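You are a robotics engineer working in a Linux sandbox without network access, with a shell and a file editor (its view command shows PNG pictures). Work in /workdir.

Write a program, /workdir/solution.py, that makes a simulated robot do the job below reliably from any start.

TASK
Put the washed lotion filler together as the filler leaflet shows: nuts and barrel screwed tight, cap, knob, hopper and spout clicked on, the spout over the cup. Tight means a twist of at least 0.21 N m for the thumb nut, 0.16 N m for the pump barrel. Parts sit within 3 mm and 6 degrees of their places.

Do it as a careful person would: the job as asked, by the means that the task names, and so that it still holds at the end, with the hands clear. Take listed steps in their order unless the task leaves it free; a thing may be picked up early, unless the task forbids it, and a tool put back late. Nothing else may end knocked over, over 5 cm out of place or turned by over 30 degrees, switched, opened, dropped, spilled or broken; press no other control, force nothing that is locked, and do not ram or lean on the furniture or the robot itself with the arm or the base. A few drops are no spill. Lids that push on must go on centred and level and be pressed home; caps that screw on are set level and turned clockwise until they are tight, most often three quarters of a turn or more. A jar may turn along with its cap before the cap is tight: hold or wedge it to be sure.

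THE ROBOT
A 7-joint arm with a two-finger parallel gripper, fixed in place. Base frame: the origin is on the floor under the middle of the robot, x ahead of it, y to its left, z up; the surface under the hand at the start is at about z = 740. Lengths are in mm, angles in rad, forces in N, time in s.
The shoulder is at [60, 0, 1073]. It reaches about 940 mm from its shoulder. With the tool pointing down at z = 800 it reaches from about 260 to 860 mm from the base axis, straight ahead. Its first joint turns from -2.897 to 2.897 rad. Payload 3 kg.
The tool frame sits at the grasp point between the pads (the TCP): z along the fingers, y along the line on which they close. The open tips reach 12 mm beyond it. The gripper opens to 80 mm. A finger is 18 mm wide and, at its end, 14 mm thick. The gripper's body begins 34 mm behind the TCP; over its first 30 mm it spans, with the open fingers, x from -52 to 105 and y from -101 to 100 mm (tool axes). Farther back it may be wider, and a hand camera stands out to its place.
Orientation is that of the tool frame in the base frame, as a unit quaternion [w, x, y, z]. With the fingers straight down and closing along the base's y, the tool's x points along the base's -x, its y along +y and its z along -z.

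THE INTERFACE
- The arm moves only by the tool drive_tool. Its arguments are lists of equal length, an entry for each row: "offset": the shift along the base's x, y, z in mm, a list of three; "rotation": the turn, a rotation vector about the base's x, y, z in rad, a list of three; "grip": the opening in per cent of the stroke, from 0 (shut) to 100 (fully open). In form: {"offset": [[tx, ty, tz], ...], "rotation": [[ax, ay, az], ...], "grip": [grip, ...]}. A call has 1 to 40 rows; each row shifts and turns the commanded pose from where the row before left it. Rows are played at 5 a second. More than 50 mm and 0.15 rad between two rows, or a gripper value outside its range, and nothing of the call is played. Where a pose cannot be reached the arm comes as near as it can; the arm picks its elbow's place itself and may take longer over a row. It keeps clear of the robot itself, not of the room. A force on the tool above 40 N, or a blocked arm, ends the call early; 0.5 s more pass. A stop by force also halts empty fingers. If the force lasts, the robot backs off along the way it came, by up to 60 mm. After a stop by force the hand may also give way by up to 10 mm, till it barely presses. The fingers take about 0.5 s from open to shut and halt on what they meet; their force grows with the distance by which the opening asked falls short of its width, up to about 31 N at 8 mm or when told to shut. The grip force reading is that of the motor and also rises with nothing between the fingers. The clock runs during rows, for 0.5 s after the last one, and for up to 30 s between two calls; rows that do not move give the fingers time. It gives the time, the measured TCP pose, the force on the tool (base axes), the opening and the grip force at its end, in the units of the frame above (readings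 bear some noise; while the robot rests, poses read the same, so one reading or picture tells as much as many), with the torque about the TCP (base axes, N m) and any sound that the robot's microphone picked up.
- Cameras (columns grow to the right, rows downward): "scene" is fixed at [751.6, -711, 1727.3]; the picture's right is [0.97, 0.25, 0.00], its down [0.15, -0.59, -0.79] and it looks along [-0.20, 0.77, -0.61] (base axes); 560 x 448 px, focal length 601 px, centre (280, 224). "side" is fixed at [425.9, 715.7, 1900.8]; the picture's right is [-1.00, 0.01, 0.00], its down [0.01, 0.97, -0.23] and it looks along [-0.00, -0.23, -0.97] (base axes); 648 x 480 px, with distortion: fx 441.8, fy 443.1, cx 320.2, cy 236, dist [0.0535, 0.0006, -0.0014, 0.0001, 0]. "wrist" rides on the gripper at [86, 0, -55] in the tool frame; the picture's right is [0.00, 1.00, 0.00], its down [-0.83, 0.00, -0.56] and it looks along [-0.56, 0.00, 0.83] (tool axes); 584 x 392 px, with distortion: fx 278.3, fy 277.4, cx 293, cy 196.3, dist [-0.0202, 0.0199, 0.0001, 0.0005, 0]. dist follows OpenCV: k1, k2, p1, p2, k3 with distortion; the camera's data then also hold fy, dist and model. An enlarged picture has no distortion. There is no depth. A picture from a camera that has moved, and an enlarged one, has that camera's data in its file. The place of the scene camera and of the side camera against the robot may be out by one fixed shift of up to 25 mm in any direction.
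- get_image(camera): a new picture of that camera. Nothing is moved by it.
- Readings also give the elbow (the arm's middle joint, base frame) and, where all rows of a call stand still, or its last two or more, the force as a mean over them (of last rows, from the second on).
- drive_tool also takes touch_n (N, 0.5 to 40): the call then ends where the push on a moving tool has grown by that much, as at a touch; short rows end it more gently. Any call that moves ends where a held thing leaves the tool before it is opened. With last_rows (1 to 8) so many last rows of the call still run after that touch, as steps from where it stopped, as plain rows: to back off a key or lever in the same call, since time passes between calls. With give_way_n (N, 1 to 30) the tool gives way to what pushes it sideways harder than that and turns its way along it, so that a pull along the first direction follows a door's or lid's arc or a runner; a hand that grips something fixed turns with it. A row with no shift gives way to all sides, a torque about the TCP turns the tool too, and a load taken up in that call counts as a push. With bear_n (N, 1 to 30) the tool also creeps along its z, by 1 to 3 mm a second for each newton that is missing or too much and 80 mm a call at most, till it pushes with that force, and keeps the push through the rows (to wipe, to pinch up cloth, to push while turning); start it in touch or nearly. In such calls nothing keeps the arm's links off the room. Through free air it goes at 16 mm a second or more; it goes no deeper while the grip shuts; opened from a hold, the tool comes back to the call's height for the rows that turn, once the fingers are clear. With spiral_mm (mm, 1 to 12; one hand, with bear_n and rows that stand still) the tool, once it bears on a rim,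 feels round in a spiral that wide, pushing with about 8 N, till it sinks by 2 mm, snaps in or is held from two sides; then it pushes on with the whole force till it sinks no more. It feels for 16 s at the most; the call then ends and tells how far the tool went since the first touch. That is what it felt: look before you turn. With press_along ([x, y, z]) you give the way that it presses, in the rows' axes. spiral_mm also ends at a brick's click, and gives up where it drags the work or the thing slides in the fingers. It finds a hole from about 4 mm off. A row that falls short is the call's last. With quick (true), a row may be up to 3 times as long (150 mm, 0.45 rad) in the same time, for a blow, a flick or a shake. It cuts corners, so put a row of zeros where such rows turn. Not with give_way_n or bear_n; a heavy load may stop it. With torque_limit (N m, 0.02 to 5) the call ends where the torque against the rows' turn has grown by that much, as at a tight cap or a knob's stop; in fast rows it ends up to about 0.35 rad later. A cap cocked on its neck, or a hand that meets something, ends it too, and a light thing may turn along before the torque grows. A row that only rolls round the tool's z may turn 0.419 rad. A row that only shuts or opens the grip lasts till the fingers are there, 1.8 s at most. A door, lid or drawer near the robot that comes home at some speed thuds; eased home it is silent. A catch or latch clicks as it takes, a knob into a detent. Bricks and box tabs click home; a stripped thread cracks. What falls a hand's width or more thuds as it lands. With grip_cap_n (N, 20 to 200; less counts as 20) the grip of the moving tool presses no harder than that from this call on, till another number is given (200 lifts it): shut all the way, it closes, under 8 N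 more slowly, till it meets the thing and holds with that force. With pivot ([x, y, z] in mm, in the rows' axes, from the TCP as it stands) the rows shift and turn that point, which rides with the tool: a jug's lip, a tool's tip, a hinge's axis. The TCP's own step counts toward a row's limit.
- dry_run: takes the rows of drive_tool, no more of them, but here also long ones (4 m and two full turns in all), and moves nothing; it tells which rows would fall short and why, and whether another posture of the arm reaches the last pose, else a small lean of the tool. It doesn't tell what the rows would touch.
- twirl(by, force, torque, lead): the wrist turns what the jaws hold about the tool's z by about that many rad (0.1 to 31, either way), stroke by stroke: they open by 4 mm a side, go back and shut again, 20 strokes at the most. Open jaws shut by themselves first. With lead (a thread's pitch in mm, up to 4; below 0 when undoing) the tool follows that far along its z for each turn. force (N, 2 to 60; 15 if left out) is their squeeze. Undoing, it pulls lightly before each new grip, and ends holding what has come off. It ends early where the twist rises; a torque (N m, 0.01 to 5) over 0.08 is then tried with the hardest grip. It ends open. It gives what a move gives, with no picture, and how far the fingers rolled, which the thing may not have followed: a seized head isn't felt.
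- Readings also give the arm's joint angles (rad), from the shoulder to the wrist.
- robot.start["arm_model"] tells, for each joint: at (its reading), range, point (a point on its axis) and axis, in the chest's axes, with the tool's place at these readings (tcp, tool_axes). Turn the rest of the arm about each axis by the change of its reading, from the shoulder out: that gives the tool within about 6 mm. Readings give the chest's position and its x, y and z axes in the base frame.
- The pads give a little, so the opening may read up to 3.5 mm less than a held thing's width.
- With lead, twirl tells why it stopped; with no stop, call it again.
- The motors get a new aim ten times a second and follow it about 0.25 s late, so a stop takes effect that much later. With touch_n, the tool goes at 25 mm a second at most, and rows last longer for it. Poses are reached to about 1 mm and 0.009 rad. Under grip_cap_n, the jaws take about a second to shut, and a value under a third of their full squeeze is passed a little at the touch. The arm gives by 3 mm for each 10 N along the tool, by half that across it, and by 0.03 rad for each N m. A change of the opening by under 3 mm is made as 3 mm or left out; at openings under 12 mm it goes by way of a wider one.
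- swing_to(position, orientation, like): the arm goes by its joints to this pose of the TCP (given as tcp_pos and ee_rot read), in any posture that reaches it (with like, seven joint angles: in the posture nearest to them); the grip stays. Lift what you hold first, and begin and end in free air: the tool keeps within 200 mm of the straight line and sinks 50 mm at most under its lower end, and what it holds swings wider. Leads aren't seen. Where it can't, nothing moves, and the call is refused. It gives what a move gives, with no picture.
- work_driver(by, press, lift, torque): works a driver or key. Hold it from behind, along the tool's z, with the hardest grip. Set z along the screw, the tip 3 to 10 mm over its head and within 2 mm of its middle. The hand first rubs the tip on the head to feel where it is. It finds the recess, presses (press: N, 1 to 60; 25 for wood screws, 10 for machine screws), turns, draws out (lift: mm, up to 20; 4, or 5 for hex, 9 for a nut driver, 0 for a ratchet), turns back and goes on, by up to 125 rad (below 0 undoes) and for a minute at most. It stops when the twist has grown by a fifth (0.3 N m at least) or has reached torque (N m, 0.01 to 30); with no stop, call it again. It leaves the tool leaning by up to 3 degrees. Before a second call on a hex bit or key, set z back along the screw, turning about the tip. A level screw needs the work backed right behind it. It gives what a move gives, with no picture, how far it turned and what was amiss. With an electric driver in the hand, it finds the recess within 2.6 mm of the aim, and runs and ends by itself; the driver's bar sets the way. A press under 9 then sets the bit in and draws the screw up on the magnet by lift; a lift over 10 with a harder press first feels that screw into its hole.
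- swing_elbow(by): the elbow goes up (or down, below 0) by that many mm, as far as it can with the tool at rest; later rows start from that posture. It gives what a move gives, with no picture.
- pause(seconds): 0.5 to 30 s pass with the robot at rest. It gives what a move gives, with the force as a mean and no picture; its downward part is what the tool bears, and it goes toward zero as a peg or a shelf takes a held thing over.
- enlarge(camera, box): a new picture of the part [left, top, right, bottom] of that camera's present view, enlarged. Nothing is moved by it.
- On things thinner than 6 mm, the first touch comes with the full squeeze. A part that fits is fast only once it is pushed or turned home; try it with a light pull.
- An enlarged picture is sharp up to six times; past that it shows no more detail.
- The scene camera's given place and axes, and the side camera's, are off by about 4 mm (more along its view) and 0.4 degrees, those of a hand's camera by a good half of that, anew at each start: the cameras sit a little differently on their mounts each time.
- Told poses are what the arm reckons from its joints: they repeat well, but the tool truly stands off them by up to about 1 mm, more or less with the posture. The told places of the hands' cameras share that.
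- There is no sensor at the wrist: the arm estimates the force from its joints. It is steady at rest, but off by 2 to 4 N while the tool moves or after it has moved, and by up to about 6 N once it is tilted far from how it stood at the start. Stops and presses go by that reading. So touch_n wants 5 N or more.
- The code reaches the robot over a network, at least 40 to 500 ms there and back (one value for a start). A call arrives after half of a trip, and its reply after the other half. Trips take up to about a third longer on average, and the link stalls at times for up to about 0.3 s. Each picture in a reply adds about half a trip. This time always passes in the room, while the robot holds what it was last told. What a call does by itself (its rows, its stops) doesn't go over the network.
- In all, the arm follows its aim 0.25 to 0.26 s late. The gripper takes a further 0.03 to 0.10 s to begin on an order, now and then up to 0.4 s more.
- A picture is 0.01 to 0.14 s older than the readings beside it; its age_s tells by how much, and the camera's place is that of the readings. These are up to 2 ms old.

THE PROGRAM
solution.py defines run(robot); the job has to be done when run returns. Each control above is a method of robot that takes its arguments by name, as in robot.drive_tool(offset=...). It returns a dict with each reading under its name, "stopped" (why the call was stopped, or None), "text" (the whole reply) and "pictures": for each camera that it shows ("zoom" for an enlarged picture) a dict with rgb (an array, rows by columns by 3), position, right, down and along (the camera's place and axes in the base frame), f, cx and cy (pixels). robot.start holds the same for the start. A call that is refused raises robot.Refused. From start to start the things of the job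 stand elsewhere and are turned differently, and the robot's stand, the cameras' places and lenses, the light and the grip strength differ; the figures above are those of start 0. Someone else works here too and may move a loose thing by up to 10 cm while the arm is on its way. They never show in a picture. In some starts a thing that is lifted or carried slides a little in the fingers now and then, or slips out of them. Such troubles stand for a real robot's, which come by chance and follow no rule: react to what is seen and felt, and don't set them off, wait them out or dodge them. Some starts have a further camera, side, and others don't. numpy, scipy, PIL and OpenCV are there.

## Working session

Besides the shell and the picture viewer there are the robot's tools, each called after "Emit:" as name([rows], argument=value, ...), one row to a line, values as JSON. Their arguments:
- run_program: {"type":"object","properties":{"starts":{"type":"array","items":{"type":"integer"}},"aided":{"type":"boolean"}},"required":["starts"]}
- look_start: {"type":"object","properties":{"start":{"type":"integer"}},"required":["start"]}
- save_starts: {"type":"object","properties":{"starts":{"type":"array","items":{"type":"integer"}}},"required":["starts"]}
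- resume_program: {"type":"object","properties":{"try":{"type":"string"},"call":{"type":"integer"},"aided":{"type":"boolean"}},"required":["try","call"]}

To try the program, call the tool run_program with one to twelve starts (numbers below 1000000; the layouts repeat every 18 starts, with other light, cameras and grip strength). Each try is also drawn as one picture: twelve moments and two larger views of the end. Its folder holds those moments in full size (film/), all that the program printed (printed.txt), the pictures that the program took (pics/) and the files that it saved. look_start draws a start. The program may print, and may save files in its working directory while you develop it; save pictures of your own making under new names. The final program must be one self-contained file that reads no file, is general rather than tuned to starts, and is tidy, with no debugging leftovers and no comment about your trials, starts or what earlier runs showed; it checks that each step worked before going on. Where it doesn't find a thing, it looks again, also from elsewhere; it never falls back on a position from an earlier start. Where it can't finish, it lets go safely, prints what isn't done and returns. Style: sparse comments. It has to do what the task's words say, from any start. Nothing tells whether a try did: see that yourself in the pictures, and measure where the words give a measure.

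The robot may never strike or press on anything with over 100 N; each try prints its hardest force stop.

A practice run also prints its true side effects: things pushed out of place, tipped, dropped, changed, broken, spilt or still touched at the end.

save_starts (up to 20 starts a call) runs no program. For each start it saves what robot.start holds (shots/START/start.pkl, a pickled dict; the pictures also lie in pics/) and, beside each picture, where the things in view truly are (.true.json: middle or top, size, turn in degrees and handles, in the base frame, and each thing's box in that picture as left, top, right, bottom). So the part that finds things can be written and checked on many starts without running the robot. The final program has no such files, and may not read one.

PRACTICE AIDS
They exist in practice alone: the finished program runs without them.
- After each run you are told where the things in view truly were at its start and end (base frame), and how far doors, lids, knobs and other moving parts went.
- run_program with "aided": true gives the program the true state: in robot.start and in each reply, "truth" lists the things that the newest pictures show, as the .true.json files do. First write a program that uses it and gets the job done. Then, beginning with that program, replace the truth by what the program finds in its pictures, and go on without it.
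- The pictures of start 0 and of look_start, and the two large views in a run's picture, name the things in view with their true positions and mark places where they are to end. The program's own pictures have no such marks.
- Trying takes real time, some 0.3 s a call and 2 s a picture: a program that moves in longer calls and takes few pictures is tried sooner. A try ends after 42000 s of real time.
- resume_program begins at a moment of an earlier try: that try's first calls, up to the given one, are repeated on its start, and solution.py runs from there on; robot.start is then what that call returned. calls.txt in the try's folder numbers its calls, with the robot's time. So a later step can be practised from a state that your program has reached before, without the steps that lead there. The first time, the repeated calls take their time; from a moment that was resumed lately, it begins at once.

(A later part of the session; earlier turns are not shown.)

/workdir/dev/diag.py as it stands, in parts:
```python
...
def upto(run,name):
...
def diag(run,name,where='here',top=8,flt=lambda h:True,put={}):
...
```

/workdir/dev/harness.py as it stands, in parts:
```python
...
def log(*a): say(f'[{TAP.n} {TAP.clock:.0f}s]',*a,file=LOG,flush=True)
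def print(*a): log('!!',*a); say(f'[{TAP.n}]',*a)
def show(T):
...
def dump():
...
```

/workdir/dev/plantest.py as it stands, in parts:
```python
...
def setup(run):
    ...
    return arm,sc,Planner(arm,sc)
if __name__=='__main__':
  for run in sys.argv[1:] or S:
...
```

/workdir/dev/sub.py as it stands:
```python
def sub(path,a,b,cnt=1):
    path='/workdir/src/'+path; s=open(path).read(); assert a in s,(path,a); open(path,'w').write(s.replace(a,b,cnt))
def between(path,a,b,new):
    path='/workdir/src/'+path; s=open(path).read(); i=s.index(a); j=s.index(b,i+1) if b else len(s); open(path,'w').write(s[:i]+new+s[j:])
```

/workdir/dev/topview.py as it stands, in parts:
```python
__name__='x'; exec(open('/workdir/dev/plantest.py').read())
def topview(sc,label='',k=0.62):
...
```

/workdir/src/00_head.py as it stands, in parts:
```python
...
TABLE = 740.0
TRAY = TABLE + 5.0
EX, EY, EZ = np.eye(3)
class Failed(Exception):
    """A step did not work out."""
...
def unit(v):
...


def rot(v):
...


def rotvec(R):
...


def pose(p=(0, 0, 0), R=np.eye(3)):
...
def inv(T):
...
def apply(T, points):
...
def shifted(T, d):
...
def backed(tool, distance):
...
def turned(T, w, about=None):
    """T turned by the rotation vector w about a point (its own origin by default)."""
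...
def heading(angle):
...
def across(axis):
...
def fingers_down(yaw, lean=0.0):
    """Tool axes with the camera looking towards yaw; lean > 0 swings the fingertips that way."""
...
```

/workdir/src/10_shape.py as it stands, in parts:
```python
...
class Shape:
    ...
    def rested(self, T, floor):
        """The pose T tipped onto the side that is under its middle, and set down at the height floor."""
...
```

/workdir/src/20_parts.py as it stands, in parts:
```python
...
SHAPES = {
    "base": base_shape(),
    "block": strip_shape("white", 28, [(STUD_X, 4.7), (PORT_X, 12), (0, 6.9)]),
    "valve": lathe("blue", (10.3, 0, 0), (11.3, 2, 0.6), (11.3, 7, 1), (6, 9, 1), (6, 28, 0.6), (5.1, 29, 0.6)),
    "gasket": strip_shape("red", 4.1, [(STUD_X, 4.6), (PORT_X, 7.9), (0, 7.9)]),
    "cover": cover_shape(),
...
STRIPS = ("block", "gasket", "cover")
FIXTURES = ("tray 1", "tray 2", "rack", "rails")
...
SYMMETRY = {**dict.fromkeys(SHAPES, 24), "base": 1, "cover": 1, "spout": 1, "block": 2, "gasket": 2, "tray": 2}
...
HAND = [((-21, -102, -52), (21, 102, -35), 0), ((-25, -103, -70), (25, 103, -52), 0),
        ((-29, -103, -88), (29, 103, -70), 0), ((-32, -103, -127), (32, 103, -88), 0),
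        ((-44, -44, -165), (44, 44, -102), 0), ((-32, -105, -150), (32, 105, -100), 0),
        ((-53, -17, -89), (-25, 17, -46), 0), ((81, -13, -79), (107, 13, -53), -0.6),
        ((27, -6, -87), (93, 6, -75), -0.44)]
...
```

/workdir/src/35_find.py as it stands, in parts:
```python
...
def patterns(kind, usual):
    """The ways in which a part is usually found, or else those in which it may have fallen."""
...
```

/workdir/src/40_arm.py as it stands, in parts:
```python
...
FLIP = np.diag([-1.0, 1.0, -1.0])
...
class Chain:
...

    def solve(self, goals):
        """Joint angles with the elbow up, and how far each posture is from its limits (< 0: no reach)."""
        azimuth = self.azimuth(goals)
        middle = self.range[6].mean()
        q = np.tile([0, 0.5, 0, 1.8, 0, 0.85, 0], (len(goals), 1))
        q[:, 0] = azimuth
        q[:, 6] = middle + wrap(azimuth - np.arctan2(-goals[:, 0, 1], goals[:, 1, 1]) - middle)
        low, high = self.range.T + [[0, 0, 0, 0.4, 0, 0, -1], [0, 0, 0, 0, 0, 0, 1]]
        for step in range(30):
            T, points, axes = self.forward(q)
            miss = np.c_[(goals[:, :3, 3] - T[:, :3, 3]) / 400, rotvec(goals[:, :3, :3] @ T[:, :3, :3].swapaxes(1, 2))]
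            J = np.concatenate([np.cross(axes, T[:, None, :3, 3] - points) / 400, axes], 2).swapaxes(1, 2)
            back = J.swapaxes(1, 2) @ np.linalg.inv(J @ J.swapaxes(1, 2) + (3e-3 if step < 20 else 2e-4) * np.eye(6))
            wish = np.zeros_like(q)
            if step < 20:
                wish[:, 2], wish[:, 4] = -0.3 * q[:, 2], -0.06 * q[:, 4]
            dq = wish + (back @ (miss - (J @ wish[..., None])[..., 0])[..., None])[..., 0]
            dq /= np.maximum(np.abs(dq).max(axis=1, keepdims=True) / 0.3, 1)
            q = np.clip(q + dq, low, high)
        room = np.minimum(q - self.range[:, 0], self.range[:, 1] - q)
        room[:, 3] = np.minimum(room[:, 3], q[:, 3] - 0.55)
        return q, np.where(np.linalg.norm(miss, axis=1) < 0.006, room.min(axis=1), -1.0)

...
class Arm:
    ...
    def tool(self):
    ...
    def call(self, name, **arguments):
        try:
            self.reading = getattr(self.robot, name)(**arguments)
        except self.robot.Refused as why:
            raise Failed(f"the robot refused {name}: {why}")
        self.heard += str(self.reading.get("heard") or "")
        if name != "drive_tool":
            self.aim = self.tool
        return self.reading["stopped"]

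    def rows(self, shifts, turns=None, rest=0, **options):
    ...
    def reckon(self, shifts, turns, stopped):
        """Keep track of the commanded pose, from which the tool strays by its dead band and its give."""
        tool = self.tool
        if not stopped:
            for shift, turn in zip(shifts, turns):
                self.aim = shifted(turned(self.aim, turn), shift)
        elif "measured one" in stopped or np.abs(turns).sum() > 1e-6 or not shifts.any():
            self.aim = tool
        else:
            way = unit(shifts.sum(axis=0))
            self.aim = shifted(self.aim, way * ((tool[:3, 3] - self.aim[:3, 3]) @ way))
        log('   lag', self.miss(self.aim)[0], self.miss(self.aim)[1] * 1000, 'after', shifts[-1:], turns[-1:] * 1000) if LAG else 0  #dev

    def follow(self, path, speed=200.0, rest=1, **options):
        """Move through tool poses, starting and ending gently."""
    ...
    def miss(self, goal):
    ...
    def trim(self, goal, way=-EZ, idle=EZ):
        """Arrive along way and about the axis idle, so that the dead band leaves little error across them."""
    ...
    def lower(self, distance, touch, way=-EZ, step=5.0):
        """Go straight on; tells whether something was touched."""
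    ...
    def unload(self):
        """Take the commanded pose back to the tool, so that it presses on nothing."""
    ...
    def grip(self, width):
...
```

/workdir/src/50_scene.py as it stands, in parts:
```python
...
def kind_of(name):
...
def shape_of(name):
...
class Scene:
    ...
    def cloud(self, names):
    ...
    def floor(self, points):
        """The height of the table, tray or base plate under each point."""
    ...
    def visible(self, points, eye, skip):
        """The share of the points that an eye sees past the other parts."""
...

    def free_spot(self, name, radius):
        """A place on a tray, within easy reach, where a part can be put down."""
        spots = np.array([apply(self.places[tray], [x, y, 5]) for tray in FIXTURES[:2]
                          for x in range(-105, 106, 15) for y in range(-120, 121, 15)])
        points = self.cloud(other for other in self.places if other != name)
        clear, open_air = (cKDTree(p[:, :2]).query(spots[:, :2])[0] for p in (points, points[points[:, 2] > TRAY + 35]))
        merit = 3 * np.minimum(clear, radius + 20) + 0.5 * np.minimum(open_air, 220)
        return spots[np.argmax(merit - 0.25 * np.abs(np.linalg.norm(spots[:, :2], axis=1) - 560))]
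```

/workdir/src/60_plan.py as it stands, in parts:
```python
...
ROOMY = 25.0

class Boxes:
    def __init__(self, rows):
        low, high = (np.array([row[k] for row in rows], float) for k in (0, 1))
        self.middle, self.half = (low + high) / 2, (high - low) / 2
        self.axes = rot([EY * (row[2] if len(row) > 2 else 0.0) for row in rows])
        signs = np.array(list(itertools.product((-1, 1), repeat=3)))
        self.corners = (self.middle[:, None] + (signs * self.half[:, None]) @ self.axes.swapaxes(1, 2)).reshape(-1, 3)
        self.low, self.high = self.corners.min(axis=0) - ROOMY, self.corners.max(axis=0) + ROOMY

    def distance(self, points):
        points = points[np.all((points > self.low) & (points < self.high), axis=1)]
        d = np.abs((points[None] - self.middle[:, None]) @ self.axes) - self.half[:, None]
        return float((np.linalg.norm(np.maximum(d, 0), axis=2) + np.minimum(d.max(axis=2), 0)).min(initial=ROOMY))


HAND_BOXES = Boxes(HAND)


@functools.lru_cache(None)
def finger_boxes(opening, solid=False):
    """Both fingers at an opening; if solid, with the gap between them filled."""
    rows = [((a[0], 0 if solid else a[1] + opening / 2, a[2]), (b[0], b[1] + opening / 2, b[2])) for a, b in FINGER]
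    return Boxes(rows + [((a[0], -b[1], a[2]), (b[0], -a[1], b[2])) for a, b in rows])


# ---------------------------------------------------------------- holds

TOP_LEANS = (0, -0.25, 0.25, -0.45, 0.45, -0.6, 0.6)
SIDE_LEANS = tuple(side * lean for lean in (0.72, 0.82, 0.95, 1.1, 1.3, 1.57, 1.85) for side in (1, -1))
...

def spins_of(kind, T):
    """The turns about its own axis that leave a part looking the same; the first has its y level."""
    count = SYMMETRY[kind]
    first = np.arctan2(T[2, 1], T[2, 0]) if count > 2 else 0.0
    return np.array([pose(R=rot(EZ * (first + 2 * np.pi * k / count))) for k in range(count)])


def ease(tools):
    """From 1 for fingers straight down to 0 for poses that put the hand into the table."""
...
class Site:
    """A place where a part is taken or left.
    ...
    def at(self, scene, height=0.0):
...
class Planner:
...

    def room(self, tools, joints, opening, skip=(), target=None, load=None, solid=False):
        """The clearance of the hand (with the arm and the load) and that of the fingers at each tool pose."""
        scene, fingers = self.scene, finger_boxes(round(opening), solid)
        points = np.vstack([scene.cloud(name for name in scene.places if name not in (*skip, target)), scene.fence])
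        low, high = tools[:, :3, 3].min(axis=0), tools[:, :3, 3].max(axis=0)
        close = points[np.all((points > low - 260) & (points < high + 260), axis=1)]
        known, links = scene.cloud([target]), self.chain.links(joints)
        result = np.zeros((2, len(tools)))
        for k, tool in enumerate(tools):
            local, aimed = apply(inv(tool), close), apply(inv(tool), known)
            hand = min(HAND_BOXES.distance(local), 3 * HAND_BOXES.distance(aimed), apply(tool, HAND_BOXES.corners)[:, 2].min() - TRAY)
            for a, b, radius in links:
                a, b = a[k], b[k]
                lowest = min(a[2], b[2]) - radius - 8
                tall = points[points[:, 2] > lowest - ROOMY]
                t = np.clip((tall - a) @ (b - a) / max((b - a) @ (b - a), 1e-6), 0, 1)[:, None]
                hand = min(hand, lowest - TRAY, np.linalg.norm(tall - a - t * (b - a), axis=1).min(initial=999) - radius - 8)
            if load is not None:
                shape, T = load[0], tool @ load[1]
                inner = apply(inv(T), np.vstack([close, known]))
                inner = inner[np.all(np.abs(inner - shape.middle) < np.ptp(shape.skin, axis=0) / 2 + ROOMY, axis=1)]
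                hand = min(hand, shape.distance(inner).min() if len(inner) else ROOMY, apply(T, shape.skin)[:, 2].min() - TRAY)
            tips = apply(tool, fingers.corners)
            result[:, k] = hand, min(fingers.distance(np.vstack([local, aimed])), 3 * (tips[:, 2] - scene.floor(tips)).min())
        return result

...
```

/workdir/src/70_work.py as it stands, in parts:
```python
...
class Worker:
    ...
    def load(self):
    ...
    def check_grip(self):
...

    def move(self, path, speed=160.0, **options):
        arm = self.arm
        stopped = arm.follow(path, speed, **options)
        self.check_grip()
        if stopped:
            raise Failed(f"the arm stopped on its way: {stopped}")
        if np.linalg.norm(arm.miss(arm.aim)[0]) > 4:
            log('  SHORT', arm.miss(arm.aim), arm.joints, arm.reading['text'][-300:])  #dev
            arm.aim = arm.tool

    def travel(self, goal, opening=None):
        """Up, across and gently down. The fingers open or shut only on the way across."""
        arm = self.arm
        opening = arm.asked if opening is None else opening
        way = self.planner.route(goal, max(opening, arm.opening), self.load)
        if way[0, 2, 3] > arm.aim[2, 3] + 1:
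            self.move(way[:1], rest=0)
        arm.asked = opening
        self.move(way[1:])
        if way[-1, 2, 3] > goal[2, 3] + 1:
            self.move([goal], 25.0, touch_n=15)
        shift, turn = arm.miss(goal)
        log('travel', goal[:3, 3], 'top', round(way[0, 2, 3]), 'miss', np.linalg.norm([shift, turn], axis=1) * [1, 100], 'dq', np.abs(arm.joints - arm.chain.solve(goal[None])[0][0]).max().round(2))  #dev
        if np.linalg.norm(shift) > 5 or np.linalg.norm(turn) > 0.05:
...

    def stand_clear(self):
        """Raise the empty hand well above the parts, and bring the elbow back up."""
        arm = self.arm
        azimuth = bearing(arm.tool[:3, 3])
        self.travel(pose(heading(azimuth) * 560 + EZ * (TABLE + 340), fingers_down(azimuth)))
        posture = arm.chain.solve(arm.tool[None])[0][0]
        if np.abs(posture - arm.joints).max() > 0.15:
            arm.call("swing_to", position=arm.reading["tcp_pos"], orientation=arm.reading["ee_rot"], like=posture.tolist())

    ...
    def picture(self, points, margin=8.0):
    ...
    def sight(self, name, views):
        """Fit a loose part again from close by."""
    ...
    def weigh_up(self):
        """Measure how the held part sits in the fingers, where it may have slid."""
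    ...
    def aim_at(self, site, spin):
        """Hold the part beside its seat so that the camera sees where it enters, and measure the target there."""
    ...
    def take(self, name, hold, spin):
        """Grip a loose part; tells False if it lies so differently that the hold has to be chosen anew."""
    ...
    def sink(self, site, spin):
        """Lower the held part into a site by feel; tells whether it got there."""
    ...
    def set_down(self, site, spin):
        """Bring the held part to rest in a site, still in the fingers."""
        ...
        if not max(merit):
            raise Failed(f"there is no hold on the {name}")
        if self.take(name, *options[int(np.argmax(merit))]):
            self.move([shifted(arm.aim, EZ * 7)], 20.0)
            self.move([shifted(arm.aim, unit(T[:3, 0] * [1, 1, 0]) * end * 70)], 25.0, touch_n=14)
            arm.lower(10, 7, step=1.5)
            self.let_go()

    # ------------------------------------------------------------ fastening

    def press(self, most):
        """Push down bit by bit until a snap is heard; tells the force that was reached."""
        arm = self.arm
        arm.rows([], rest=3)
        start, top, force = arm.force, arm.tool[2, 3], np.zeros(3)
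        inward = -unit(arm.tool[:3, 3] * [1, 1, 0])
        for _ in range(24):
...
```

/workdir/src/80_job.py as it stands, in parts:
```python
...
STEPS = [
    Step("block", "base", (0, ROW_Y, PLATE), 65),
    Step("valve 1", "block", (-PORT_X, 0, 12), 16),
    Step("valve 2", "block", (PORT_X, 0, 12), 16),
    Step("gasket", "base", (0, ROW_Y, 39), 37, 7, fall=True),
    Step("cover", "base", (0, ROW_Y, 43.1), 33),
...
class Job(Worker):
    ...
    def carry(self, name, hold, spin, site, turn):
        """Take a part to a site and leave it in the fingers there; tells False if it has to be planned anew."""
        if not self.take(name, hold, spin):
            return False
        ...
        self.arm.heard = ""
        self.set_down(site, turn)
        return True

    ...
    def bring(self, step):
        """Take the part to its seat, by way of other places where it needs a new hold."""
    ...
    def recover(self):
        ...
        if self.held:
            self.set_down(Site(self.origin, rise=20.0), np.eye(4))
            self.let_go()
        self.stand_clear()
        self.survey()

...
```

```bash
cd /workdir && cp -r src old/src_029 && python3 - <<'EOF'
exec(open('/workdir/dev/sub.py').read())
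# ---- arm
sub('40_arm.py','''    def solve(self, goals):''','''    def stretch(self, tools):
        """How far the wrist is from the shoulder, at the least."""
        axis = tools[..., :3, 2]
        back = self.point[0] - tools[..., :3, 3] + 207 * axis
        return np.hypot(np.sum(back * axis, axis=-1), np.linalg.norm(np.cross(back, axis), axis=-1) - 88)

    def draw_in(self, tools, stretch):
        """Shift the tool poses towards the robot until the arm is stretched no further than that."""
        for _ in range(4):
            tools[:, :3, 3] -= unit(tools[:, :3, 3] * [1, 1, 0]) * np.maximum(self.stretch(tools) - stretch, 0)[:, None]
        return tools

    def solve(self, goals):''')
sub('40_arm.py','q[:, 3] - 0.55)','q[:, 3] - 0.62)')
sub('40_arm.py','''        return self.reading["stopped"]
''','''        return self.reading["stopped"] or ("out of reach" if "out of reach" in self.reading["text"] else None)
''')
sub('40_arm.py','''elif "measured one" in stopped or np''','''elif "measured one" in stopped or "reach" in stopped or np''')
# ---- boxes
between('60_plan.py','class Boxes:','HAND_BOXES =','''class Boxes:
    def __init__(self, rows):
        low, high = (np.array([row[k] for row in rows], float) for k in (0, 1))
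        middle, half = (low + high) / 2, (high - low) / 2
        axes = rot([EY * (row[2] if len(row) > 2 else 0.0) for row in rows]).swapaxes(1, 2)
        signs = np.array(list(itertools.product((-1, 1), repeat=3)))
        self.corners = (middle[:, None] + (signs * half[:, None]) @ axes).reshape(-1, 3)
        self.low, self.high = self.corners.min(axis=0)[:, None] - ROOMY, self.corners.max(axis=0)[:, None] + ROOMY
        self.axes, self.middle, self.half = axes, axes @ middle[..., None], half[..., None]

    def distance(self, points, T=np.eye(4)):
        """The least distance of the points from the boxes laid at the pose T, up to ROOMY."""
        local = T[:3, :3].T @ points.T - (T[:3, 3] @ T[:3, :3])[:, None]
        local = local[:, np.all((local > self.low) & (local < self.high), axis=0)]
        d = np.abs(self.axes @ local - self.middle) - self.half
        return float((np.sqrt((np.maximum(d, 0) ** 2).sum(axis=1)) + np.minimum(d.max(axis=1), 0)).min(initial=ROOMY))


''')
between('60_plan.py','TOP_LEANS =','def spins_of','''TOP_LEANS = (0, -0.2, 0.2, -0.33, 0.33, -0.46, 0.46, -0.6, 0.6)
SIDE_LEANS = (0.72, 0.82, 0.95, 1.1, 1.3, 1.57, 1.85, 2.2, 2.4)
# For holds from the top: the width between the pads, and the heights of the grasp point, the best first.
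TOP = {"block": (50, 22, 28), "valve": (12, 32.5), "gasket": (50, 9), "cover": (50, 13), "nut": (29.4, 15, 19.5),
       "barrel": (38, 86, 95), "piston": (10, 128), "cap": (45, 18, 21), "collar": (24, 18), "knob": (32, 21, 25.5),
       "cup": (52, 19, 24.5), "hopper": (58, 102, 110), "lid": (18, 28)}
# The same for holds from the side.
SIDE = {"valve": (12, 21), "nut": (29.4, 11), "barrel": (38, 62, 45, 78, 28), "piston": (10, 40, 70), "cap": (45, 9),
        "collar": (24, 8), "knob": (32, 17.5), "cup": (52, 11), "hopper": (58, 70, 88, 54), "lid": (18, 22), "spout": (24, 19)}
TUBE = pose(EZ * 62.1, rot(EX * np.pi / 2))
# How much wider than a part the fingers may open beside it, and the merit of that.
PLAY = ((12, 1.0), (7, 0.7), (4.5, 0.4))


class Hold:
    """The tool's pose in a part's frame, the width between the pads there, and the openings to come and go with."""

    def __init__(self, T, width, openings, merit):
        self.T, self.width, self.openings, self.merit = T, width, openings, merit


class Grasp:
    """A hold as it is taken at one place: with the part's turn about its axis, and with one opening."""

    def __init__(self, hold, spin, opening):
        self.hold, self.spin, self.opening = hold, spin, opening


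def fitting(kind, width, tools, merit):
    """Holds at those of the tool poses that the hand can take without meeting the part itself."""
    found = []
    for T in tools:
        skin = apply(inv(T), SHAPES[kind].skin)
        swept = np.vstack([skin + EZ * back for back in range(0, 61, 12)])
        openings = [(width + play, share) for play, share in PLAY if finger_boxes(width + play).distance(swept) > 1.5]
        if openings and HAND_BOXES.distance(swept) > 3 and finger_boxes(width).distance(skin) > -1.5:
            found.append(Hold(T, width, openings, merit))
    return found


def top_holds(kind, along=0.0, merit=1.0):
    width, *heights = TOP[kind]
    found = []
    for rank, height in enumerate(heights):
        tools = [pose([along, 0, height - 12 + 12 * np.cos(lean) + 9 * abs(np.sin(lean))], fingers_down(spin, lean))
                 for lean in TOP_LEANS for spin in ((0, np.pi) if kind == "cover" else (0,))]
        found += fitting(kind, width, tools, merit * 0.6 ** rank)
    return found


def from_side(height, back, spins, leans):
    """Tool poses at a round bar along z, the camera on either side."""
    return [backed(pose(EZ * height, fingers_down(spin + turn, side * lean)), back)
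            for spin in spins for lean in leans for side, turn in ((1, 0), (-1, np.pi))]


@functools.lru_cache(None)
def holds(kind):
    """All the ways to hold a part, but for turns that leave it looking the same; straight from the top first."""
    found = top_holds(kind) if kind in TOP else []
    for along in {"block": (-18, 18), "cover": (-18, 18), "gasket": (-25, 25, -45, 45, -65, 65)}.get(kind, ()):
        found += top_holds(kind, along, 0.65 - abs(along) / 200)
    width, *heights = SIDE.get(kind, (0,))
    spins = 0.1 + np.r_[np.arange(12) * np.pi / 6, -0.2, np.pi - 0.2] if kind == "spout" else (0,)
    for rank, height in enumerate(heights):
        for back, share in ((6, 1.0), (8, 0.6)) if width < 35 else ((0, 1.0), (6, 0.7)):
            found += fitting(kind, width, from_side(height, back, spins, SIDE_LEANS), (0.9 - 0.1 * rank) * share)
    for along, merit in ((20, 0.5), (32, 0.5), (50, 0.4)) if kind == "spout" else ():
        above = from_side(along, -3, -np.pi / 2 + np.array([0, -0.3, 0.3]), np.pi / 2 + np.r_[TOP_LEANS, -0.8, 0.8])
        flat = from_side(along, 7, (0, np.pi), np.pi / 2 + np.array([-0.4, -0.1, 0.2]))
        found += fitting(kind, 9, TUBE @ np.array(above), merit) + fitting(kind, 9, TUBE @ np.array(flat), 0.6 * merit)
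    return found


''')
between('60_plan.py','    def room(self',None,'''    def points(self, skip, near):
        """Points on everything but the named parts, and those of them that the hand can meet at the given places."""
        points = np.vstack([self.scene.cloud(name for name in self.scene.places if name not in skip), self.scene.fence])
        return points, points[np.all((points > near.min(axis=0) - 220) & (points < near.max(axis=0) + 220), axis=1)]

    def hand_room(self, tool, close, known, load=None):
        """The clearance of the hand and its load; it counts threefold from what is known exactly."""
        room = min(HAND_BOXES.distance(close, tool), 3 * HAND_BOXES.distance(known, tool),
                   apply(tool, HAND_BOXES.corners)[:, 2].min() - TRAY)
        if load is not None:
            shape, T = load[0], tool @ load[1]
            inner = apply(inv(T), np.vstack([close, known]))
            inner = inner[np.all(np.abs(inner - shape.middle) < np.ptp(shape.skin, axis=0) / 2 + ROOMY, axis=1)]
            room = min(room, shape.distance(inner).min() if len(inner) else ROOMY, apply(T, shape.skin)[:, 2].min() - TRAY)
        return room

    def finger_room(self, tool, points, fingers):
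        tips = apply(tool, fingers.corners)
        return min(fingers.distance(points, tool), 3 * (tips[:, 2] - self.scene.floor(tips)).min())

    def arm_room(self, joints, points):
        """The clearance of the wrist and forearm in each posture."""
        room = np.full(len(joints), ROOMY)
        for starts, ends, radius in self.chain.links(joints):
            lowest = np.minimum(starts[:, 2], ends[:, 2]) - radius - 4
            room = np.minimum(room, lowest - TRAY - 4)
            tall = points[points[:, 2] > lowest.min(initial=9999) - ROOMY].T
            for k, (a, b) in enumerate(zip(starts, ends) if tall.size else ()):
                d = tall - a[:, None]
                d -= np.outer(b - a, np.clip((b - a) @ d / max((b - a) @ (b - a), 1e-6), 0, 1))
                room[k] = min(room[k], np.sqrt((d * d).sum(axis=0).min()) - radius - 4)
        return room

    def rate(self, tools, openings, skip=(), target=None, rises=(), backs=(), watch=None, load=None):
        """The merit of each tool pose with the poses above and behind it that lead there (0 if it won't do), and its opening.

        Each pose has a list of openings to choose from, with their merits.
        """
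        tools = np.array(tools)
        merit, opened = ease(tools) * (self.chain.stretch(tools) < 720), np.zeros(len(tools))
        points, close = self.points((*skip, target), tools[:, :3, 3])
        known, ways, rooms = self.scene.cloud([target]), {}, {}
        around = np.vstack([close, known])
        around = around[np.all((around > tools[:, :3, 3].min(axis=0) - 150) & (around < tools[:, :3, 3].max(axis=0) + 150), axis=1)]
        for k in np.flatnonzero(merit):
            way = [tools[k]] + [shifted(tools[k], EZ * d) for d in rises] + [backed(tools[k], d) for d in backs]
            rooms[k] = least((self.hand_room(tool, close, known, load) for tool in way), 3)
            best = 0.0
            for opening, share in openings[k] if rooms[k] else ():
                if share > best:
                    room = least((self.finger_room(tool, around, finger_boxes(round(opening))) for tool in way), 0.8)
                    best, opened[k] = max((best, opened[k]), (share * min(0.2 + room / 5, 1) * (room > 0), opening))
            merit[k] *= best
            if best:
                ways[k] = np.array(way)
        if not ways:
            return merit, opened
        joints, reach = self.chain.solve(np.concatenate(list(ways.values())))
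        for (k, way), q, slack in zip(ways.items(), np.split(joints, len(ways)), reach.reshape(len(ways), -1).min(axis=1)):
            room = min(rooms[k], self.arm_room(q, np.vstack([points, known])).min()) if slack > 0 else 0
            merit[k] *= (room >= 3) * min(room / 15, 1) * min(0.3 + 2 * slack, 1) * (1 - 0.02 * abs(q[0, 6]))
            if watch is not None and merit[k]:
                merit[k] *= 0.3 + 0.7 * self.scene.visible(watch, (way[-1] @ self.arm.mount)[:3, 3], skip)
            for bad in self.shunned:
                between = inv(bad) @ way
                if np.linalg.norm(between[:, :3, 3], axis=1).min() < 15 and np.linalg.norm(rotvec(between[0, :3, :3])) < 0.35:
                    merit[k] *= 0.4
        return merit, opened

    def merits(self, tools, opening, *args, **options):
        return self.rate(tools, [[(opening, 1.0)]] * len(tools), *args, **options)[0]

    def grade(self, name, site, options):
        """The merit and the best grasp for each of the holds at a site."""
        T = site.at(self.scene, site.rest)
        spins = spins_of(kind_of(name), T)
        merit, opened = (a.reshape(len(options), -1) for a in self.rate(
            np.concatenate([T @ spins @ hold.T for hold in options]), [hold.openings for hold in options for _ in spins],
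            [name], site.target, (site.rise - site.rest + 20,), (25, 50, 75), apply(T, shape_of(name).edges[::5, :3])))
        return merit.max(axis=1), [Grasp(hold, spins[k], row[k]) for hold, k, row in zip(options, merit.argmax(axis=1), opened)]

    def stopovers(self, name, seat):
        """Sites where a part can be left for a new hold."""
        kind, sites = kind_of(name), []
        for pattern in () if kind in STRIPS else patterns(kind, True) + patterns(kind, False)[:1]:
            up = pattern.rest[2, 2]
            if abs(up) < 0.9 or (up > 0 and kind != "spout"):
                radius = np.linalg.norm(apply(pattern.rest, SHAPES[kind].skin)[:, :2], axis=1).max()
                sites += [Site(pose(spot, rot(EZ * k * np.pi / 6)) @ pattern.rest)
                          for spot in self.scene.free_spots(name, radius) for k in range(1 if up > 0.9 else 12)]
        if kind == "spout" and seat:
            sites += [Site(turned(seat.local, EZ * k * np.pi / 6), seat.target, seat.rise, seat.rest + 2, fall=True)
                      for k in (-1, 1, 2, 3, 4, 5, 6, 7)]
        return sites

    def next_move(self, name, seat):
        """The next move of a part towards its seat, or without a seat to any free place, and the merit of the whole way.

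        The cheapest chain of sites is taken with hopeful merits, which are checked until all on it are true ones.
        """
        kind, options = kind_of(name), holds(kind_of(name))
        sites = [Site(self.scene.places[name], rise=15.0)] + [seat] * bool(seat) + self.stopovers(name, seat)
        to_go = np.array([0.0 if site is seat else np.inf if seat or not k else 3 - 3 * site.local[2, 2] for k, site in enumerate(sites)])
        tools, worth = np.array([hold.T for hold in options]), np.array([hold.merit for hold in options])
        places = [site.at(self.scene, site.rest) for site in sites]
        merit = np.array([0.75 * ease(T @ spins_of(kind, T)[:, None] @ tools).max(axis=0) for T in places])
        links, grasps = np.array([(worth * row * merit).max(axis=1) for row in merit]), {}
        while True:
            cost = 4 + 1 / np.maximum(links, 1e-9)
            totals = [to_go]
            for _ in range(4):
                totals.append(np.minimum((cost + totals[-1]).min(axis=1), totals[-1]))
            if totals[-1][0] > 250:
                log('plan', name, 'merit 0.00 seat None')  #dev
                return 0.0, None
            chain = [0]
            for total in totals[-2::-1]:
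                if len(chain) == 1 or to_go[chain[-1]] == np.inf:
                    chain.append(int(np.argmin(cost[chain[-1]] + total)))
            legs = [(a, b, np.argsort(-worth * merit[a] * merit[b], kind="stable")) for a, b in zip(chain, chain[1:])]
            unsure = [(site, order) for a, b, order in legs for site in (a, b) if (site, order[0]) not in grasps]
            if not unsure:
                break
            site, order = min(unsure, key=lambda pair: pair[0])
            batch = [k for k in order[:12] if (site, k) not in grasps][:4 if SYMMETRY[kind] > 2 else 12]
            merit[site, batch], found = self.grade(name, sites[site], [options[k] for k in batch])
            grasps.update(zip(((site, k) for k in batch), found))
            links[site] = links[:, site] = (worth * merit[site] * merit).max(axis=1)
        goal, k = chain[1], legs[0][2][0]
        log('plan', name, f'merit {1 / (totals[-1][0] - 4):.2f}', 'seat' if sites[goal] is seat else f'via {sites[goal].target} ' + show(places[goal]), (options[k].T[:3, 3], round(float(np.arccos(-options[k].T[2, 2])), 2), [float(grasps[s, k].opening - options[k].width) for s in (0, goal)], [round(float(links[a, b]), 2) for a, b, _ in legs]))  #dev
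        return 1 / (totals[-1][0] - 4), (grasps[0, k], sites[goal], grasps[goal, k])

    def obstacles(self, name, site, movable):
        """The fewest of the movable parts that keep the hand from a good hold on a part at a site."""
        T, options = site.at(self.scene, site.rest), holds(kind_of(name))
        spins = spins_of(kind_of(name), T)
        tools = np.concatenate([T @ spins @ hold.T for hold in options])
        chosen = np.argsort(-ease(tools) * np.repeat([hold.merit for hold in options], len(spins)))[:120]
        openings = [options[k // len(spins)].openings for k in chosen]
        near = [other for other in movable if other != name and np.linalg.norm(self.scene.places[other][:2, 3] - T[:2, 3]) < 260]
        free, *singly = (self.rate(tools[chosen], openings, {name, *near} - {kept}, site.target, backs=(25, 50, 75))[0]
                         for kept in [None] + near)
        blocks = np.reshape(singly, (len(near), len(chosen))) < 0.45 * free
        return list(itertools.compress(near, blocks[:, np.argmax(free * 0.3 ** blocks.sum(axis=0))]))

    def route(self, goal, opening, load):
        """The lowest way to the goal that has room, in three legs: up, across and down."""
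        chain, start, fingers = self.chain, self.arm.tool, finger_boxes(round(opening), True)
        first, last = chain.angles(start, self.arm.joints), chain.angles(goal, chain.solve(goal[None])[0][0])
        a, b = start[:3, 3], goal[:3, 3]
        span = np.linalg.norm((b - a)[:2])
        t = np.linspace(0, 1, int(max(span / 15, np.abs(last - first).max() / 0.1)) + 3)[:, None]
        bulge = np.abs(np.sin(np.pi * t)) ** 0.6
        line = (a + t * (b - a)) * [1, 1, 0]
        radius = np.linalg.norm(line, axis=1, keepdims=True)
        stretch = max(700, chain.stretch(start), chain.stretch(goal))
        points, _ = self.points((), line)

        def clear(way, need):
            rooms = (min(self.hand_room(tool, points, points[:0], load), self.finger_room(tool, points, fingers)) for tool in way)
            return least(rooms, need) > 0

        lowest = max(min(a[2], b[2]), TABLE + 165 if load is None and span > 60 else 0)
        for height in np.arange(lowest, max(lowest + 1, 1200), 20):
            tops = np.maximum([a[2], b[2]], height)
            up, down = (np.array([shifted(T, EZ * d) for d in np.linspace(0, top - T[2, 3], int((top - T[2, 3]) / 20 + 1.95))])
                        for T, top in zip((start, goal), tops))
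            up, down = chain.draw_in(up, stretch), chain.draw_in(down, stretch)
            aside = [tool for leg in (up, down) for tool in leg if np.linalg.norm(tool[:2, 3] - leg[0, :2, 3]) > 3]
            for upright, pull in ((0, 0), (0, 40), (1, 0), (1, 50), (1, 120)) if clear(aside, 3) else ():
                way = np.tile(np.eye(4), (len(t), 1, 1))
                way[:, :3, 3] = unit(line) * np.maximum(radius - pull * bulge, min(radius[0], radius[-1], 430))
                way[:, 2, 3] = np.linspace(*tops, len(t))
                angles = first + t * (last - first)
                azimuth = chain.azimuth(way)[:, None]
                angles[:, :1] += azimuth - azimuth[0] - t * (azimuth[-1] - azimuth[0])
                angles[:, 1:] *= 1 - upright * bulge
                way[:, :3, :3] = Rotation.from_euler("ZYX", angles).as_matrix() @ FLIP
                joints, reach = chain.solve(chain.draw_in(way, stretch))
                if reach[1:].min() > -0.06 and np.abs(np.diff(joints, axis=0)).max() < 0.45:
                    if clear(way, 17) and self.arm_room(joints, points).min() > 17:
                        return up[1:], way[1:], down[-2::-1]
                    break
        self.shunned.append(goal)
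        raise Failed("there is no way with room")
''')
sub('60_plan.py','''HAND_BOXES = Boxes(HAND)
''','''HAND_BOXES = Boxes(HAND)


def least(values, need):
    """The least of the values, or 0 as soon as one is less than is needed."""
    lowest = ROOMY
    for value in values:
        if value < need:
            return 0.0
        lowest = min(lowest, value)
    return lowest
''')
between('50_scene.py','    def free_spot(',None,'''    def free_spots(self, name, radius):
        """Up to three places on the trays, within easy reach, where a part can be put down."""
        spots = np.array([apply(self.places[tray], [x, y, 5]) for tray in FIXTURES[:2]
                          for x in range(-105, 106, 15) for y in range(-120, 121, 15)])
        points = self.cloud(other for other in self.places if other != name)
        clear, open_air = (cKDTree(p[:, :2]).query(spots[:, :2])[0] for p in (points, points[points[:, 2] > TRAY + 35]))
        merit = 3 * np.minimum(clear, radius + 15) + 0.5 * np.minimum(open_air, 220)
        merit -= 0.5 * np.maximum(np.abs(np.linalg.norm(spots[:, :2], axis=1) - 580) - 70, 0)
        chosen = []
        for k in np.argsort(-merit):
            if len(chosen) < 3 and clear[k] > radius + 3 and all(np.linalg.norm(spots[k] - spot) > 90 for spot in chosen):
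                chosen.append(spots[k])
        return chosen
''')
EOF
grep -n "planner.rate\|hold\b\|\.hold\.\|spin" src/70_work.py src/80_job.py | cut -c1-170
```

```text
src/70_work.py:13:        self.held = self.hold = self.grip = self.origin = None
src/70_work.py:22:        if self.held and self.arm.opening < self.hold.width - 5:
src/70_work.py:146:    def aim_at(self, site, spin):
src/70_work.py:152:        tool = site.at(scene, site.rise) @ spin @ inv(self.grip)
src/70_work.py:156:        merit = self.planner.rate([shifted(tool, d) for d in offsets], arm.opening, load=self.load)
src/70_work.py:179:    def take(self, name, hold, spin):
src/70_work.py:180:        """Grip a loose part; tells False if it lies so differently that the hold has to be chosen anew."""
src/70_work.py:184:            near = backed(scene.places[name] @ spin @ hold.T, back)
src/70_work.py:185:            self.move([near], 25.0, touch_n=12) if views else self.travel(near, hold.opening)
src/70_work.py:190:        T = scene.places[name] @ spin
src/70_work.py:191:        tool = T @ hold.T
src/70_work.py:202:        if not -4.5 < arm.opening - hold.width < 2:
src/70_work.py:203:            arm.grip(hold.opening)
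src/70_work.py:206:        self.held, self.hold, self.grip = name, hold, shifted(inv(hold.T), off * [1, 0, 1])
src/70_work.py:207:        self.origin = scene.places.pop(name) @ spin
src/70_work.py:215:        arm.grip(self.hold.opening)
src/70_work.py:218:    def sink(self, site, spin):
src/70_work.py:226:        tool = site.at(self.scene, site.rise + 4) @ spin @ inv(self.grip)
src/70_work.py:241:    def set_down(self, site, spin):
src/70_work.py:245:                self.aim_at(site, spin)
src/70_work.py:246:            self.travel(site.at(self.scene, site.rise + 20) @ spin @ inv(self.grip))
src/70_work.py:248:            if self.sink(site, spin):
src/70_work.py:256:        options = [(hold, spin) for along in (60, 85, 100) for side in (1, -1) for hold in fitting(name, top_holds(name, side * along))
src/70_work.py:257:                   for spin in spins_of(name, T) if (spin @ hold.T)[0, 3] * end > 0]
src/70_work.py:258:        merit = [hold.merit * self.planner.rate([T @ spin @ hold.T], hold.opening, [name], backs=(35, 75))[0] for hold, spin in options]
src/70_work.py:260:            raise Failed(f"there is no hold on the {name}")
src/70_work.py:295:        merit = self.planner.rate(tools, opening, [name], seat.target, rises=(8,), backs=(30, 60))
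src/70_work.py:312:        arm, hold = self.arm, holds(kind_of(name))[0]
src/70_work.py:313:        opening, bottom = hold.width + 16, seat.at(self.scene)[:3, 3]
src/70_work.py:314:        centre = np.r_[bottom[:2], self.scene.places[name][2, 3] + hold.T[2, 3]]
src/70_work.py:317:        free = self.planner.rate(tools, opening + 4, [name], seat.target, rises=(bottom[2] - self.scene.places[name][2, 3],), backs=(40,)) > 0.25
src/70_work.py:338:            down = min(rolled * pitch / (2 * np.pi), centre[2] - hold.T[2, 3] - bottom[2] + 0.5)
src/80_job.py:39:    def carry(self, name, hold, spin, site, turn):
src/80_job.py:41:        if not self.take(name, hold, spin):
src/80_job.py:62:        """Take the part to its seat, by way of other places where it needs a new hold."""
src/80_job.py:73:                raise Failed(f"there is no hold on the {name}")
src/80_job.py:75:                hold, _, site, _ = move
src/80_job.py:79:                if step.click and not site.fall and np.linalg.norm(hold.T[:2, 3]) < 10:
```

```bash
cd /workdir && python3 - <<'EOF'
exec(open('/workdir/dev/sub.py').read())
f='70_work.py'
sub(f,'self.held = self.hold = self.grip','self.held = self.grasp = self.grip')
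sub(f,'self.hold.width - 5','self.grasp.hold.width - 5')
between(f,'    def move(self','    def stand_clear','''    def move(self, path, speed=160.0, **options):
        stopped = len(path) and self.arm.follow(path, speed, **options)
        self.check_grip()
        if stopped:
            raise Failed(f"the arm stopped on its way: {stopped}")

    def travel(self, goal, opening=None):
        """Up, across and gently down. The fingers open or shut only on the way across."""
        arm = self.arm
        opening = arm.asked if opening is None else opening
        self.planner.shunned.append(goal)
        up, over, down = self.planner.route(goal, max(opening, arm.opening), self.load)
        self.move(up, rest=0)
        arm.asked = opening
        self.move(over)
        self.move(down, 25.0, touch_n=15)
        shift, turn = arm.miss(goal)
        log('travel', goal[:3, 3], 'tops', over[[0, -1], 2, 3].round(), 'miss', np.linalg.norm([shift, turn], axis=1) * [1, 100], 'dq', np.abs(arm.joints - arm.chain.solve(goal[None])[0][0]).max().round(2))  #dev
        if np.linalg.norm(shift) > 6 or np.linalg.norm(turn) > 0.05:
            raise Failed("the arm did not get where it was to go")
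        self.planner.shunned.pop()

''')
sub('60_plan.py','''        self.shunned.append(goal)
        raise Failed("there is no way''','''        raise Failed("there is no way''')
sub(f,'self.planner.rate([shifted(tool, d)','self.planner.merits([shifted(tool, d)')
between(f,'    def take(self','    def sink(','''    def take(self, name, grasp):
        """Grip a loose part; tells False if it lies so differently that the hold has to be chosen anew."""
        arm, scene, hold = self.arm, self.scene, grasp.hold
        views = []
        for back in (75, 34):
            near = backed(scene.places[name] @ grasp.spin @ hold.T, back)
            self.move([near], 25.0, touch_n=12) if views else self.travel(near, grasp.opening)
            views.append(self.picture(scene.cloud([name])))
            if not self.sight(name, views):
                self.move([backed(arm.aim, 75 - back)])
                return False
        T = scene.places[name] @ grasp.spin
        tool = T @ hold.T
        way = tool[:3, 2]
        arm.trim(backed(tool, 28), way, tool[:3, 1] if name in STRIPS else way)
        touched = arm.lower(np.clip(arm.miss(tool)[0] @ way - 1, 28, 31), 10, way)
        if np.linalg.norm(arm.miss(tool)[0]) > (3 if touched else 4.5):
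            self.planner.shunned.append(tool)
            arm.unload()
            self.move([backed(tool, 75)], 60.0)
            raise Failed(f"the fingers met something beside the {name}")
        arm.grip(0)
        off = apply(inv(arm.tool), tool[:3, 3])
        log('  gripped', name, arm.opening, arm.reading['grasp_force'], 'off', off, arm.force)  #dev
        if not -4.5 < arm.opening - hold.width < 2:
            gripped = arm.opening
            arm.grip(grasp.opening)
            self.move([backed(tool, 75)], 60.0)
            raise Failed(f"the fingers shut to {gripped:.0f} mm on the {name}")
        self.held, self.grasp, self.grip = name, grasp, shifted(inv(hold.T), off * [1, 0, 1])
        self.origin = scene.places.pop(name) @ grasp.spin, grasp
        return True

    def let_go(self):
        arm = self.arm
        arm.unload()
        self.scene.places[self.held] = arm.tool @ self.grip
        self.held = None
        arm.grip(self.grasp.opening)
        self.move([backed(arm.aim, 75)], 60.0)

    def put_back(self):
        """Return the held part to where it was taken, by feel alone."""
        place, self.grasp = self.origin
        tool = place @ inv(self.grip)
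        self.travel(shifted(tool, EZ * 35))
        self.arm.trim(shifted(tool, EZ * 25))
        self.arm.lower(28, 7, step=2.5)
        self.let_go()

''')
between(f,'    def set_down(','    # ------------------------------------------------------------ fastening','''    def set_down(self, site, grasp):
        """Bring the held part to rest in a site, still in the fingers."""
        for _ in range(3):
            if site.target:
                self.aim_at(site, grasp.spin)
            self.travel(site.at(self.scene, site.rise + 20) @ grasp.spin @ inv(self.grip))
            self.weigh_up()
            if self.sink(site, grasp.spin):
                self.grasp = grasp
                return
        raise Failed(f"the {self.held} does not go in")

    def drag_near(self, name):
        """Pull a strip that lies out of reach closer by its near end."""
        arm, T = self.arm, self.scene.places[name]
        end = -np.sign(T[:3, 0] @ T[:3, 3])
        options = [(hold, spin) for along in (60, -60, 85, -85, 100, -100) for hold in top_holds(name, along)
                   for spin in spins_of(name, T) if (spin @ hold.T)[0, 3] * end > 0]
        merit, opened = self.planner.rate([T @ spin @ hold.T for hold, spin in options], [hold.openings for hold, _ in options],
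                                          [name], backs=(35, 75))
        best = np.argmax(merit * [hold.merit for hold, _ in options])
        if not merit[best]:
            raise Failed(f"there is no hold on the {name}")
        if self.take(name, Grasp(*options[best], opened[best])):
            self.move([shifted(arm.aim, EZ * 7)], 20.0)
            self.move([shifted(arm.aim, unit(T[:3, 0] * [1, 1, 0]) * end * 70)], 25.0, touch_n=14)
            arm.lower(10, 7, step=1.5)
            self.let_go()

''')
sub(f,'merit = self.planner.rate(tools, opening, [name], seat.target','merit = self.planner.merits(tools, opening, [name], seat.target')
sub(f,'free = self.planner.rate(tools','free = self.planner.merits(tools')
f='80_job.py'
sub(f,'def carry(self, name, hold, spin, site, turn):','def carry(self, name, first, site, last):')
sub(f,'self.take(name, hold, spin)','self.take(name, first)')
sub(f,'self.set_down(site, turn)','self.set_down(site, last)')
sub(f,'hold, _, site, _ = move','_, site, grasp = move')
sub(f,'np.linalg.norm(hold.T[:2, 3]) < 10','np.linalg.norm(grasp.hold.T[:2, 3]) < 35')
sub(f,'''            self.set_down(Site(self.origin, rise=20.0), np.eye(4))
            self.let_go()
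''','''            self.put_back()
''')
s=open('dev/plantest.py').read()
i=s.index("if __name__")
open('dev/plantest.py','w').write(s[:i]+'''def simulate(run,rng=None,routes=True):
    global log
    arm,sc,pl=setup(run); out=[]; t0=time.time()
    def log(tag,name,merit,where=None,hold=None):
        if hold is None: out.append(f'{name} 0'); return
        m=float(merit[6:])
        if m>0.3 and where=='seat': return
        out.append(f'{name} {merit[6:]}'+('' if where=='seat' else ' port' if 'cover' in where else ' park')+(f' l{hold[1]}' if hold[1] else '')+(f' op{min(hold[2]):.0f}' if min(hold[2])<11 else '')+(f' x{hold[0][0]:.0f}' if abs(hold[0][0])>10 else '')+(f' tube{-hold[0][1]:.0f}' if hold[0][1]<-12 and name=='spout' else ''))
    job=Job.__new__(Job); job.arm,job.scene,job.planner,job.built=arm,sc,pl,[]
    def goto(T,opening,load=None):
        if routes:
            try: pl.route(T,opening,load)
            except Failed: out.append('NOROUTE')
        arm.tool=T; arm.joints=arm.chain.solve(T[None])[0][0]
    moved=set()
    def carry(name,first,site,last):
        if rng is not None and name not in moved and rng.random()<0.5:
            moved.add(name); displace(sc,name,rng); return False
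        T=sc.places[name]@first.spin@first.hold.T; goto(backed(T,75),first.opening); sc.places.pop(name); arm.tool=shifted(T,EZ*35)
        goto(site.at(sc,site.rise+20)@last.spin@last.hold.T,last.hold.width,(shape_of(name),inv(last.hold.T)))
        sc.places[name]=site.at(sc)@last.spin; arm.tool=backed(site.at(sc,site.rest)@last.spin@last.hold.T,75); arm.joints=arm.chain.solve(arm.tool[None])[0][0]; return True
    job.carry=carry; job.let_go=lambda:0; job.stand_clear=lambda:0; job.press=lambda f:0
    arm.tool=pose(heading(1.)*660+EZ*1100,fingers_down(1+np.pi/2,-0.6)); arm.joints=arm.chain.solve(arm.tool[None])[0][0]
    def drag(name): T=sc.places[name]; sc.places[name]=shifted(T,-np.sign(T[:3,0]@T[:3,3])*T[:3,0]*70); out.append('DRAG')
    job.drag_near=drag
    for st in STEPS:
        t=time.time()
        try: job.bring(st)
        except Failed as e:
            out.append('FAILED '+str(e)); pickle.dump((run,st.name,sc.places),open(f'/tmp/fail_{run}_{st.name}_{int(t)%100000}.pkl','wb')); out.append(str(int(t)%100000))
        job.built.append(st.name)
        if time.time()-t>15: out.append(f'({st.name} {time.time()-t:.0f}s)')
        sc.places[st.name]=st.seat.at(sc)
    print(int(run.split('start')[1])%18,f'{time.time()-t0:.0f}s',' | '.join(out),flush=True)
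def displace(sc,name,rng):
    old=sc.places.pop(name); shape=shape_of(name); P=sc.cloud(list(sc.places))
    for _ in range(200):
        T=turned(shifted(old,heading(rng.uniform(0,7))*rng.uniform(40,100)),EZ*rng.uniform(-.5,.5),apply(old,shape.middle)); skin=apply(T,shape.skin); fl=sc.floor(skin)
        if fl.max()>TRAY or np.ptp(fl)>0 or np.linalg.norm(T[:2,3])>max(800,np.linalg.norm(old[:2,3])): continue
        T=shape.rested(T,fl[0]); skin=apply(T,shape.skin)
        if cKDTree(np.vstack([P,sc.fence])[:,:2]).query(skin[:,:2])[0].min()>8: sc.places[name]=T; return
    sc.places[name]=old
if __name__=='__main__':
    runs=[a for a in sys.argv[1:] if a in S] or list(S); opt=dict(a.split('=') for a in sys.argv[1:] if '=' in a)
    if 'half' in opt: runs=runs[int(opt['half'])::2]
    for run in runs: simulate(run,np.random.default_rng([int(opt['seed']),int(run.split('start')[1])]) if 'seed' in opt else None)
''')
EOF
export OMP_NUM_THREADS=1 OPENBLAS_NUM_THREADS=1; (timeout 550 python3 dev/plantest.py half=0 > /tmp/a.txt 2>&1 &  timeout 550 python3 dev/plantest.py half=1 > /tmp/b.txt 2>&1; wait); cat /tmp/a.txt /tmp/b.txt
```

```text
1 22s gasket 0.25 op7 x45 | barrel 0 | hopper 1.00 park | barrel 0.10 park l1.85 | barrel 0.22 l1.3 | spout 0.04 park l1.57 | spout 0.05 port l1.1 | spout 0.12 l0.36 tube49
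0 13s spout 0.06 park l1.57 | spout 0.08 port l0.82 | spout 0.24 l0.2 tube49
3 14s block 0.12 op4 | barrel 0.10 park l1.57 | spout 0.05 park l1.57 | spout 0.07 port l0.82 | spout 0.23 l0.2 tube49
6 14s barrel 0 | hopper 1.00 park | barrel 0.11 park l1.57 | spout 0.08 port l0.95 | spout 0.25 l0.2 tube49
12 11s barrel 0.11 park l1.57 | spout 0.25 l0.2 tube49 | hopper 0.17 l1.3
13 53s barrel 0 | hopper 1.00 park | barrel 0.16 l1.1 | cup 0.20 l0.33 | spout 0.02 park l1.57 | spout 0.02 park l1.57 | spout 0.02 park l1.57 | spout 0.02 park l1.57 | spout 0.02 park l1.57 | spout 0.02 park l1.57 | spout 0.02 park l1.57 | spout 0.02 park l1.57 | spout 0.02 park l1.57 | FAILED the spout cannot be brought to its seat | 57775 | (spout 40s)
9 19s block 0 | DRAG | block 0.03 l0.6 x-18 | barrel 0.08 park l1.57 | spout 0.04 park l1.57 | spout 0.06 port l1.1 | spout 0.20 l0.2 tube49
2 14s barrel 0 | piston 1.00 park | barrel 0 | hopper 1.00 park | barrel 0.22 l1.3 | spout 0.09 port l0.82 | spout 0.24 l0.2 tube49
5 12s barrel 0.12 park l1.57 | spout 0.07 park l1.57 tube19 | spout 0.16 l0.82
8 12s barrel 0.25 l1.1 | spout 0.05 park l1.57 tube19 | spout 0.08 port l0.82 | spout 0.27 l0.2 tube49
15 22s barrel 0.09 park l1.57 | spout 0.02 park l1.57 | spout 0.02 port l1.1 | spout 0.09 l0.2 tube49
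17 14s barrel 0.11 park l1.85 | spout 0.04 park l1.3 | spout 0.06 port l0.82 | spout 0.20 l0.46 tube49 | hopper 0.11 l0.95
```

```bash
cd /workdir && export OMP_NUM_THREADS=1; python3 - <<'EOF'
__name__='x'; exec(open('/workdir/dev/diag.py').read())
arm,sc,pl,st=upto('024_start31','spout')
def log(*a): print(*a)
for i in range(3):
    m,(a,site,b)=pl.next_move('spout',st.seat); sc.places['spout']=site.at(sc)@b.spin
print(len(holds('spout')))
EOF
```

```text
plan spout merit 0.02 via None [107.   670.82 757.03] z[  -0. -100.   -0.] yaw-0.0 (array([-5.97,  0.6 , 19.  ]), 1.57, [12.0, 12.0], [0.87, 0.05, 0.21, 0.25])
plan spout merit 0.03 via cover [335.82 562.97 796.71] z[  0.   0. 100.] yaw-16.6 (array([-7.09,  0.71, 22.63]), 1.1, [12.0, 12.0], [0.05, 0.21, 0.25])
plan spout merit 0.07 via cover [335.82 562.97 796.71] z[  0.   0. 100.] yaw-46.6 (array([-4.36, -0.44, 23.09]), 0.82, [12.0, 12.0], [0.18, 0.25])
606
```

```bash
cd /workdir && export OMP_NUM_THREADS=1; python3 - <<'EOF'
__name__='x'; exec(open('/workdir/dev/diag.py').read())
run,name,places=pickle.load(open(glob.glob('/tmp/fail_*57775.pkl')[0],'rb'))
arm,sc,pl,st=upto(run,name); sc.places=places
def log(*a): print(*a)
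print(show(places['hopper']))
for i in range(3):
    m,(a,site,b)=pl.next_move('spout',st.seat); sc.places['spout']=site.at(sc)@b.spin
EOF
```

```text
[ 31.   636.85 745.09] z[  0.   0. 100.] yaw90.0
plan spout merit 0.02 via None [684.29 230.94 757.  ] z[-100.    0.   -0.] yaw-90.0 (array([-5.97,  0.6 , 19.  ]), 1.57, [12.0, 12.0], [0.89, 0.05, 0.21, 0.25])
plan spout merit 0.02 via None [684.29 230.94 757.  ] z[-100.    0.   -0.] yaw-90.0 (array([-5.97,  0.6 , 19.  ]), 1.57, [12.0, 12.0], [0.89, 0.05, 0.21, 0.25])
plan spout merit 0.02 via None [684.29 230.94 757.  ] z[-100.    0.   -0.] yaw-90.0 (array([-5.97,  0.6 , 19.  ]), 1.57, [12.0, 12.0], [0.89, 0.05, 0.21, 0.25])
```

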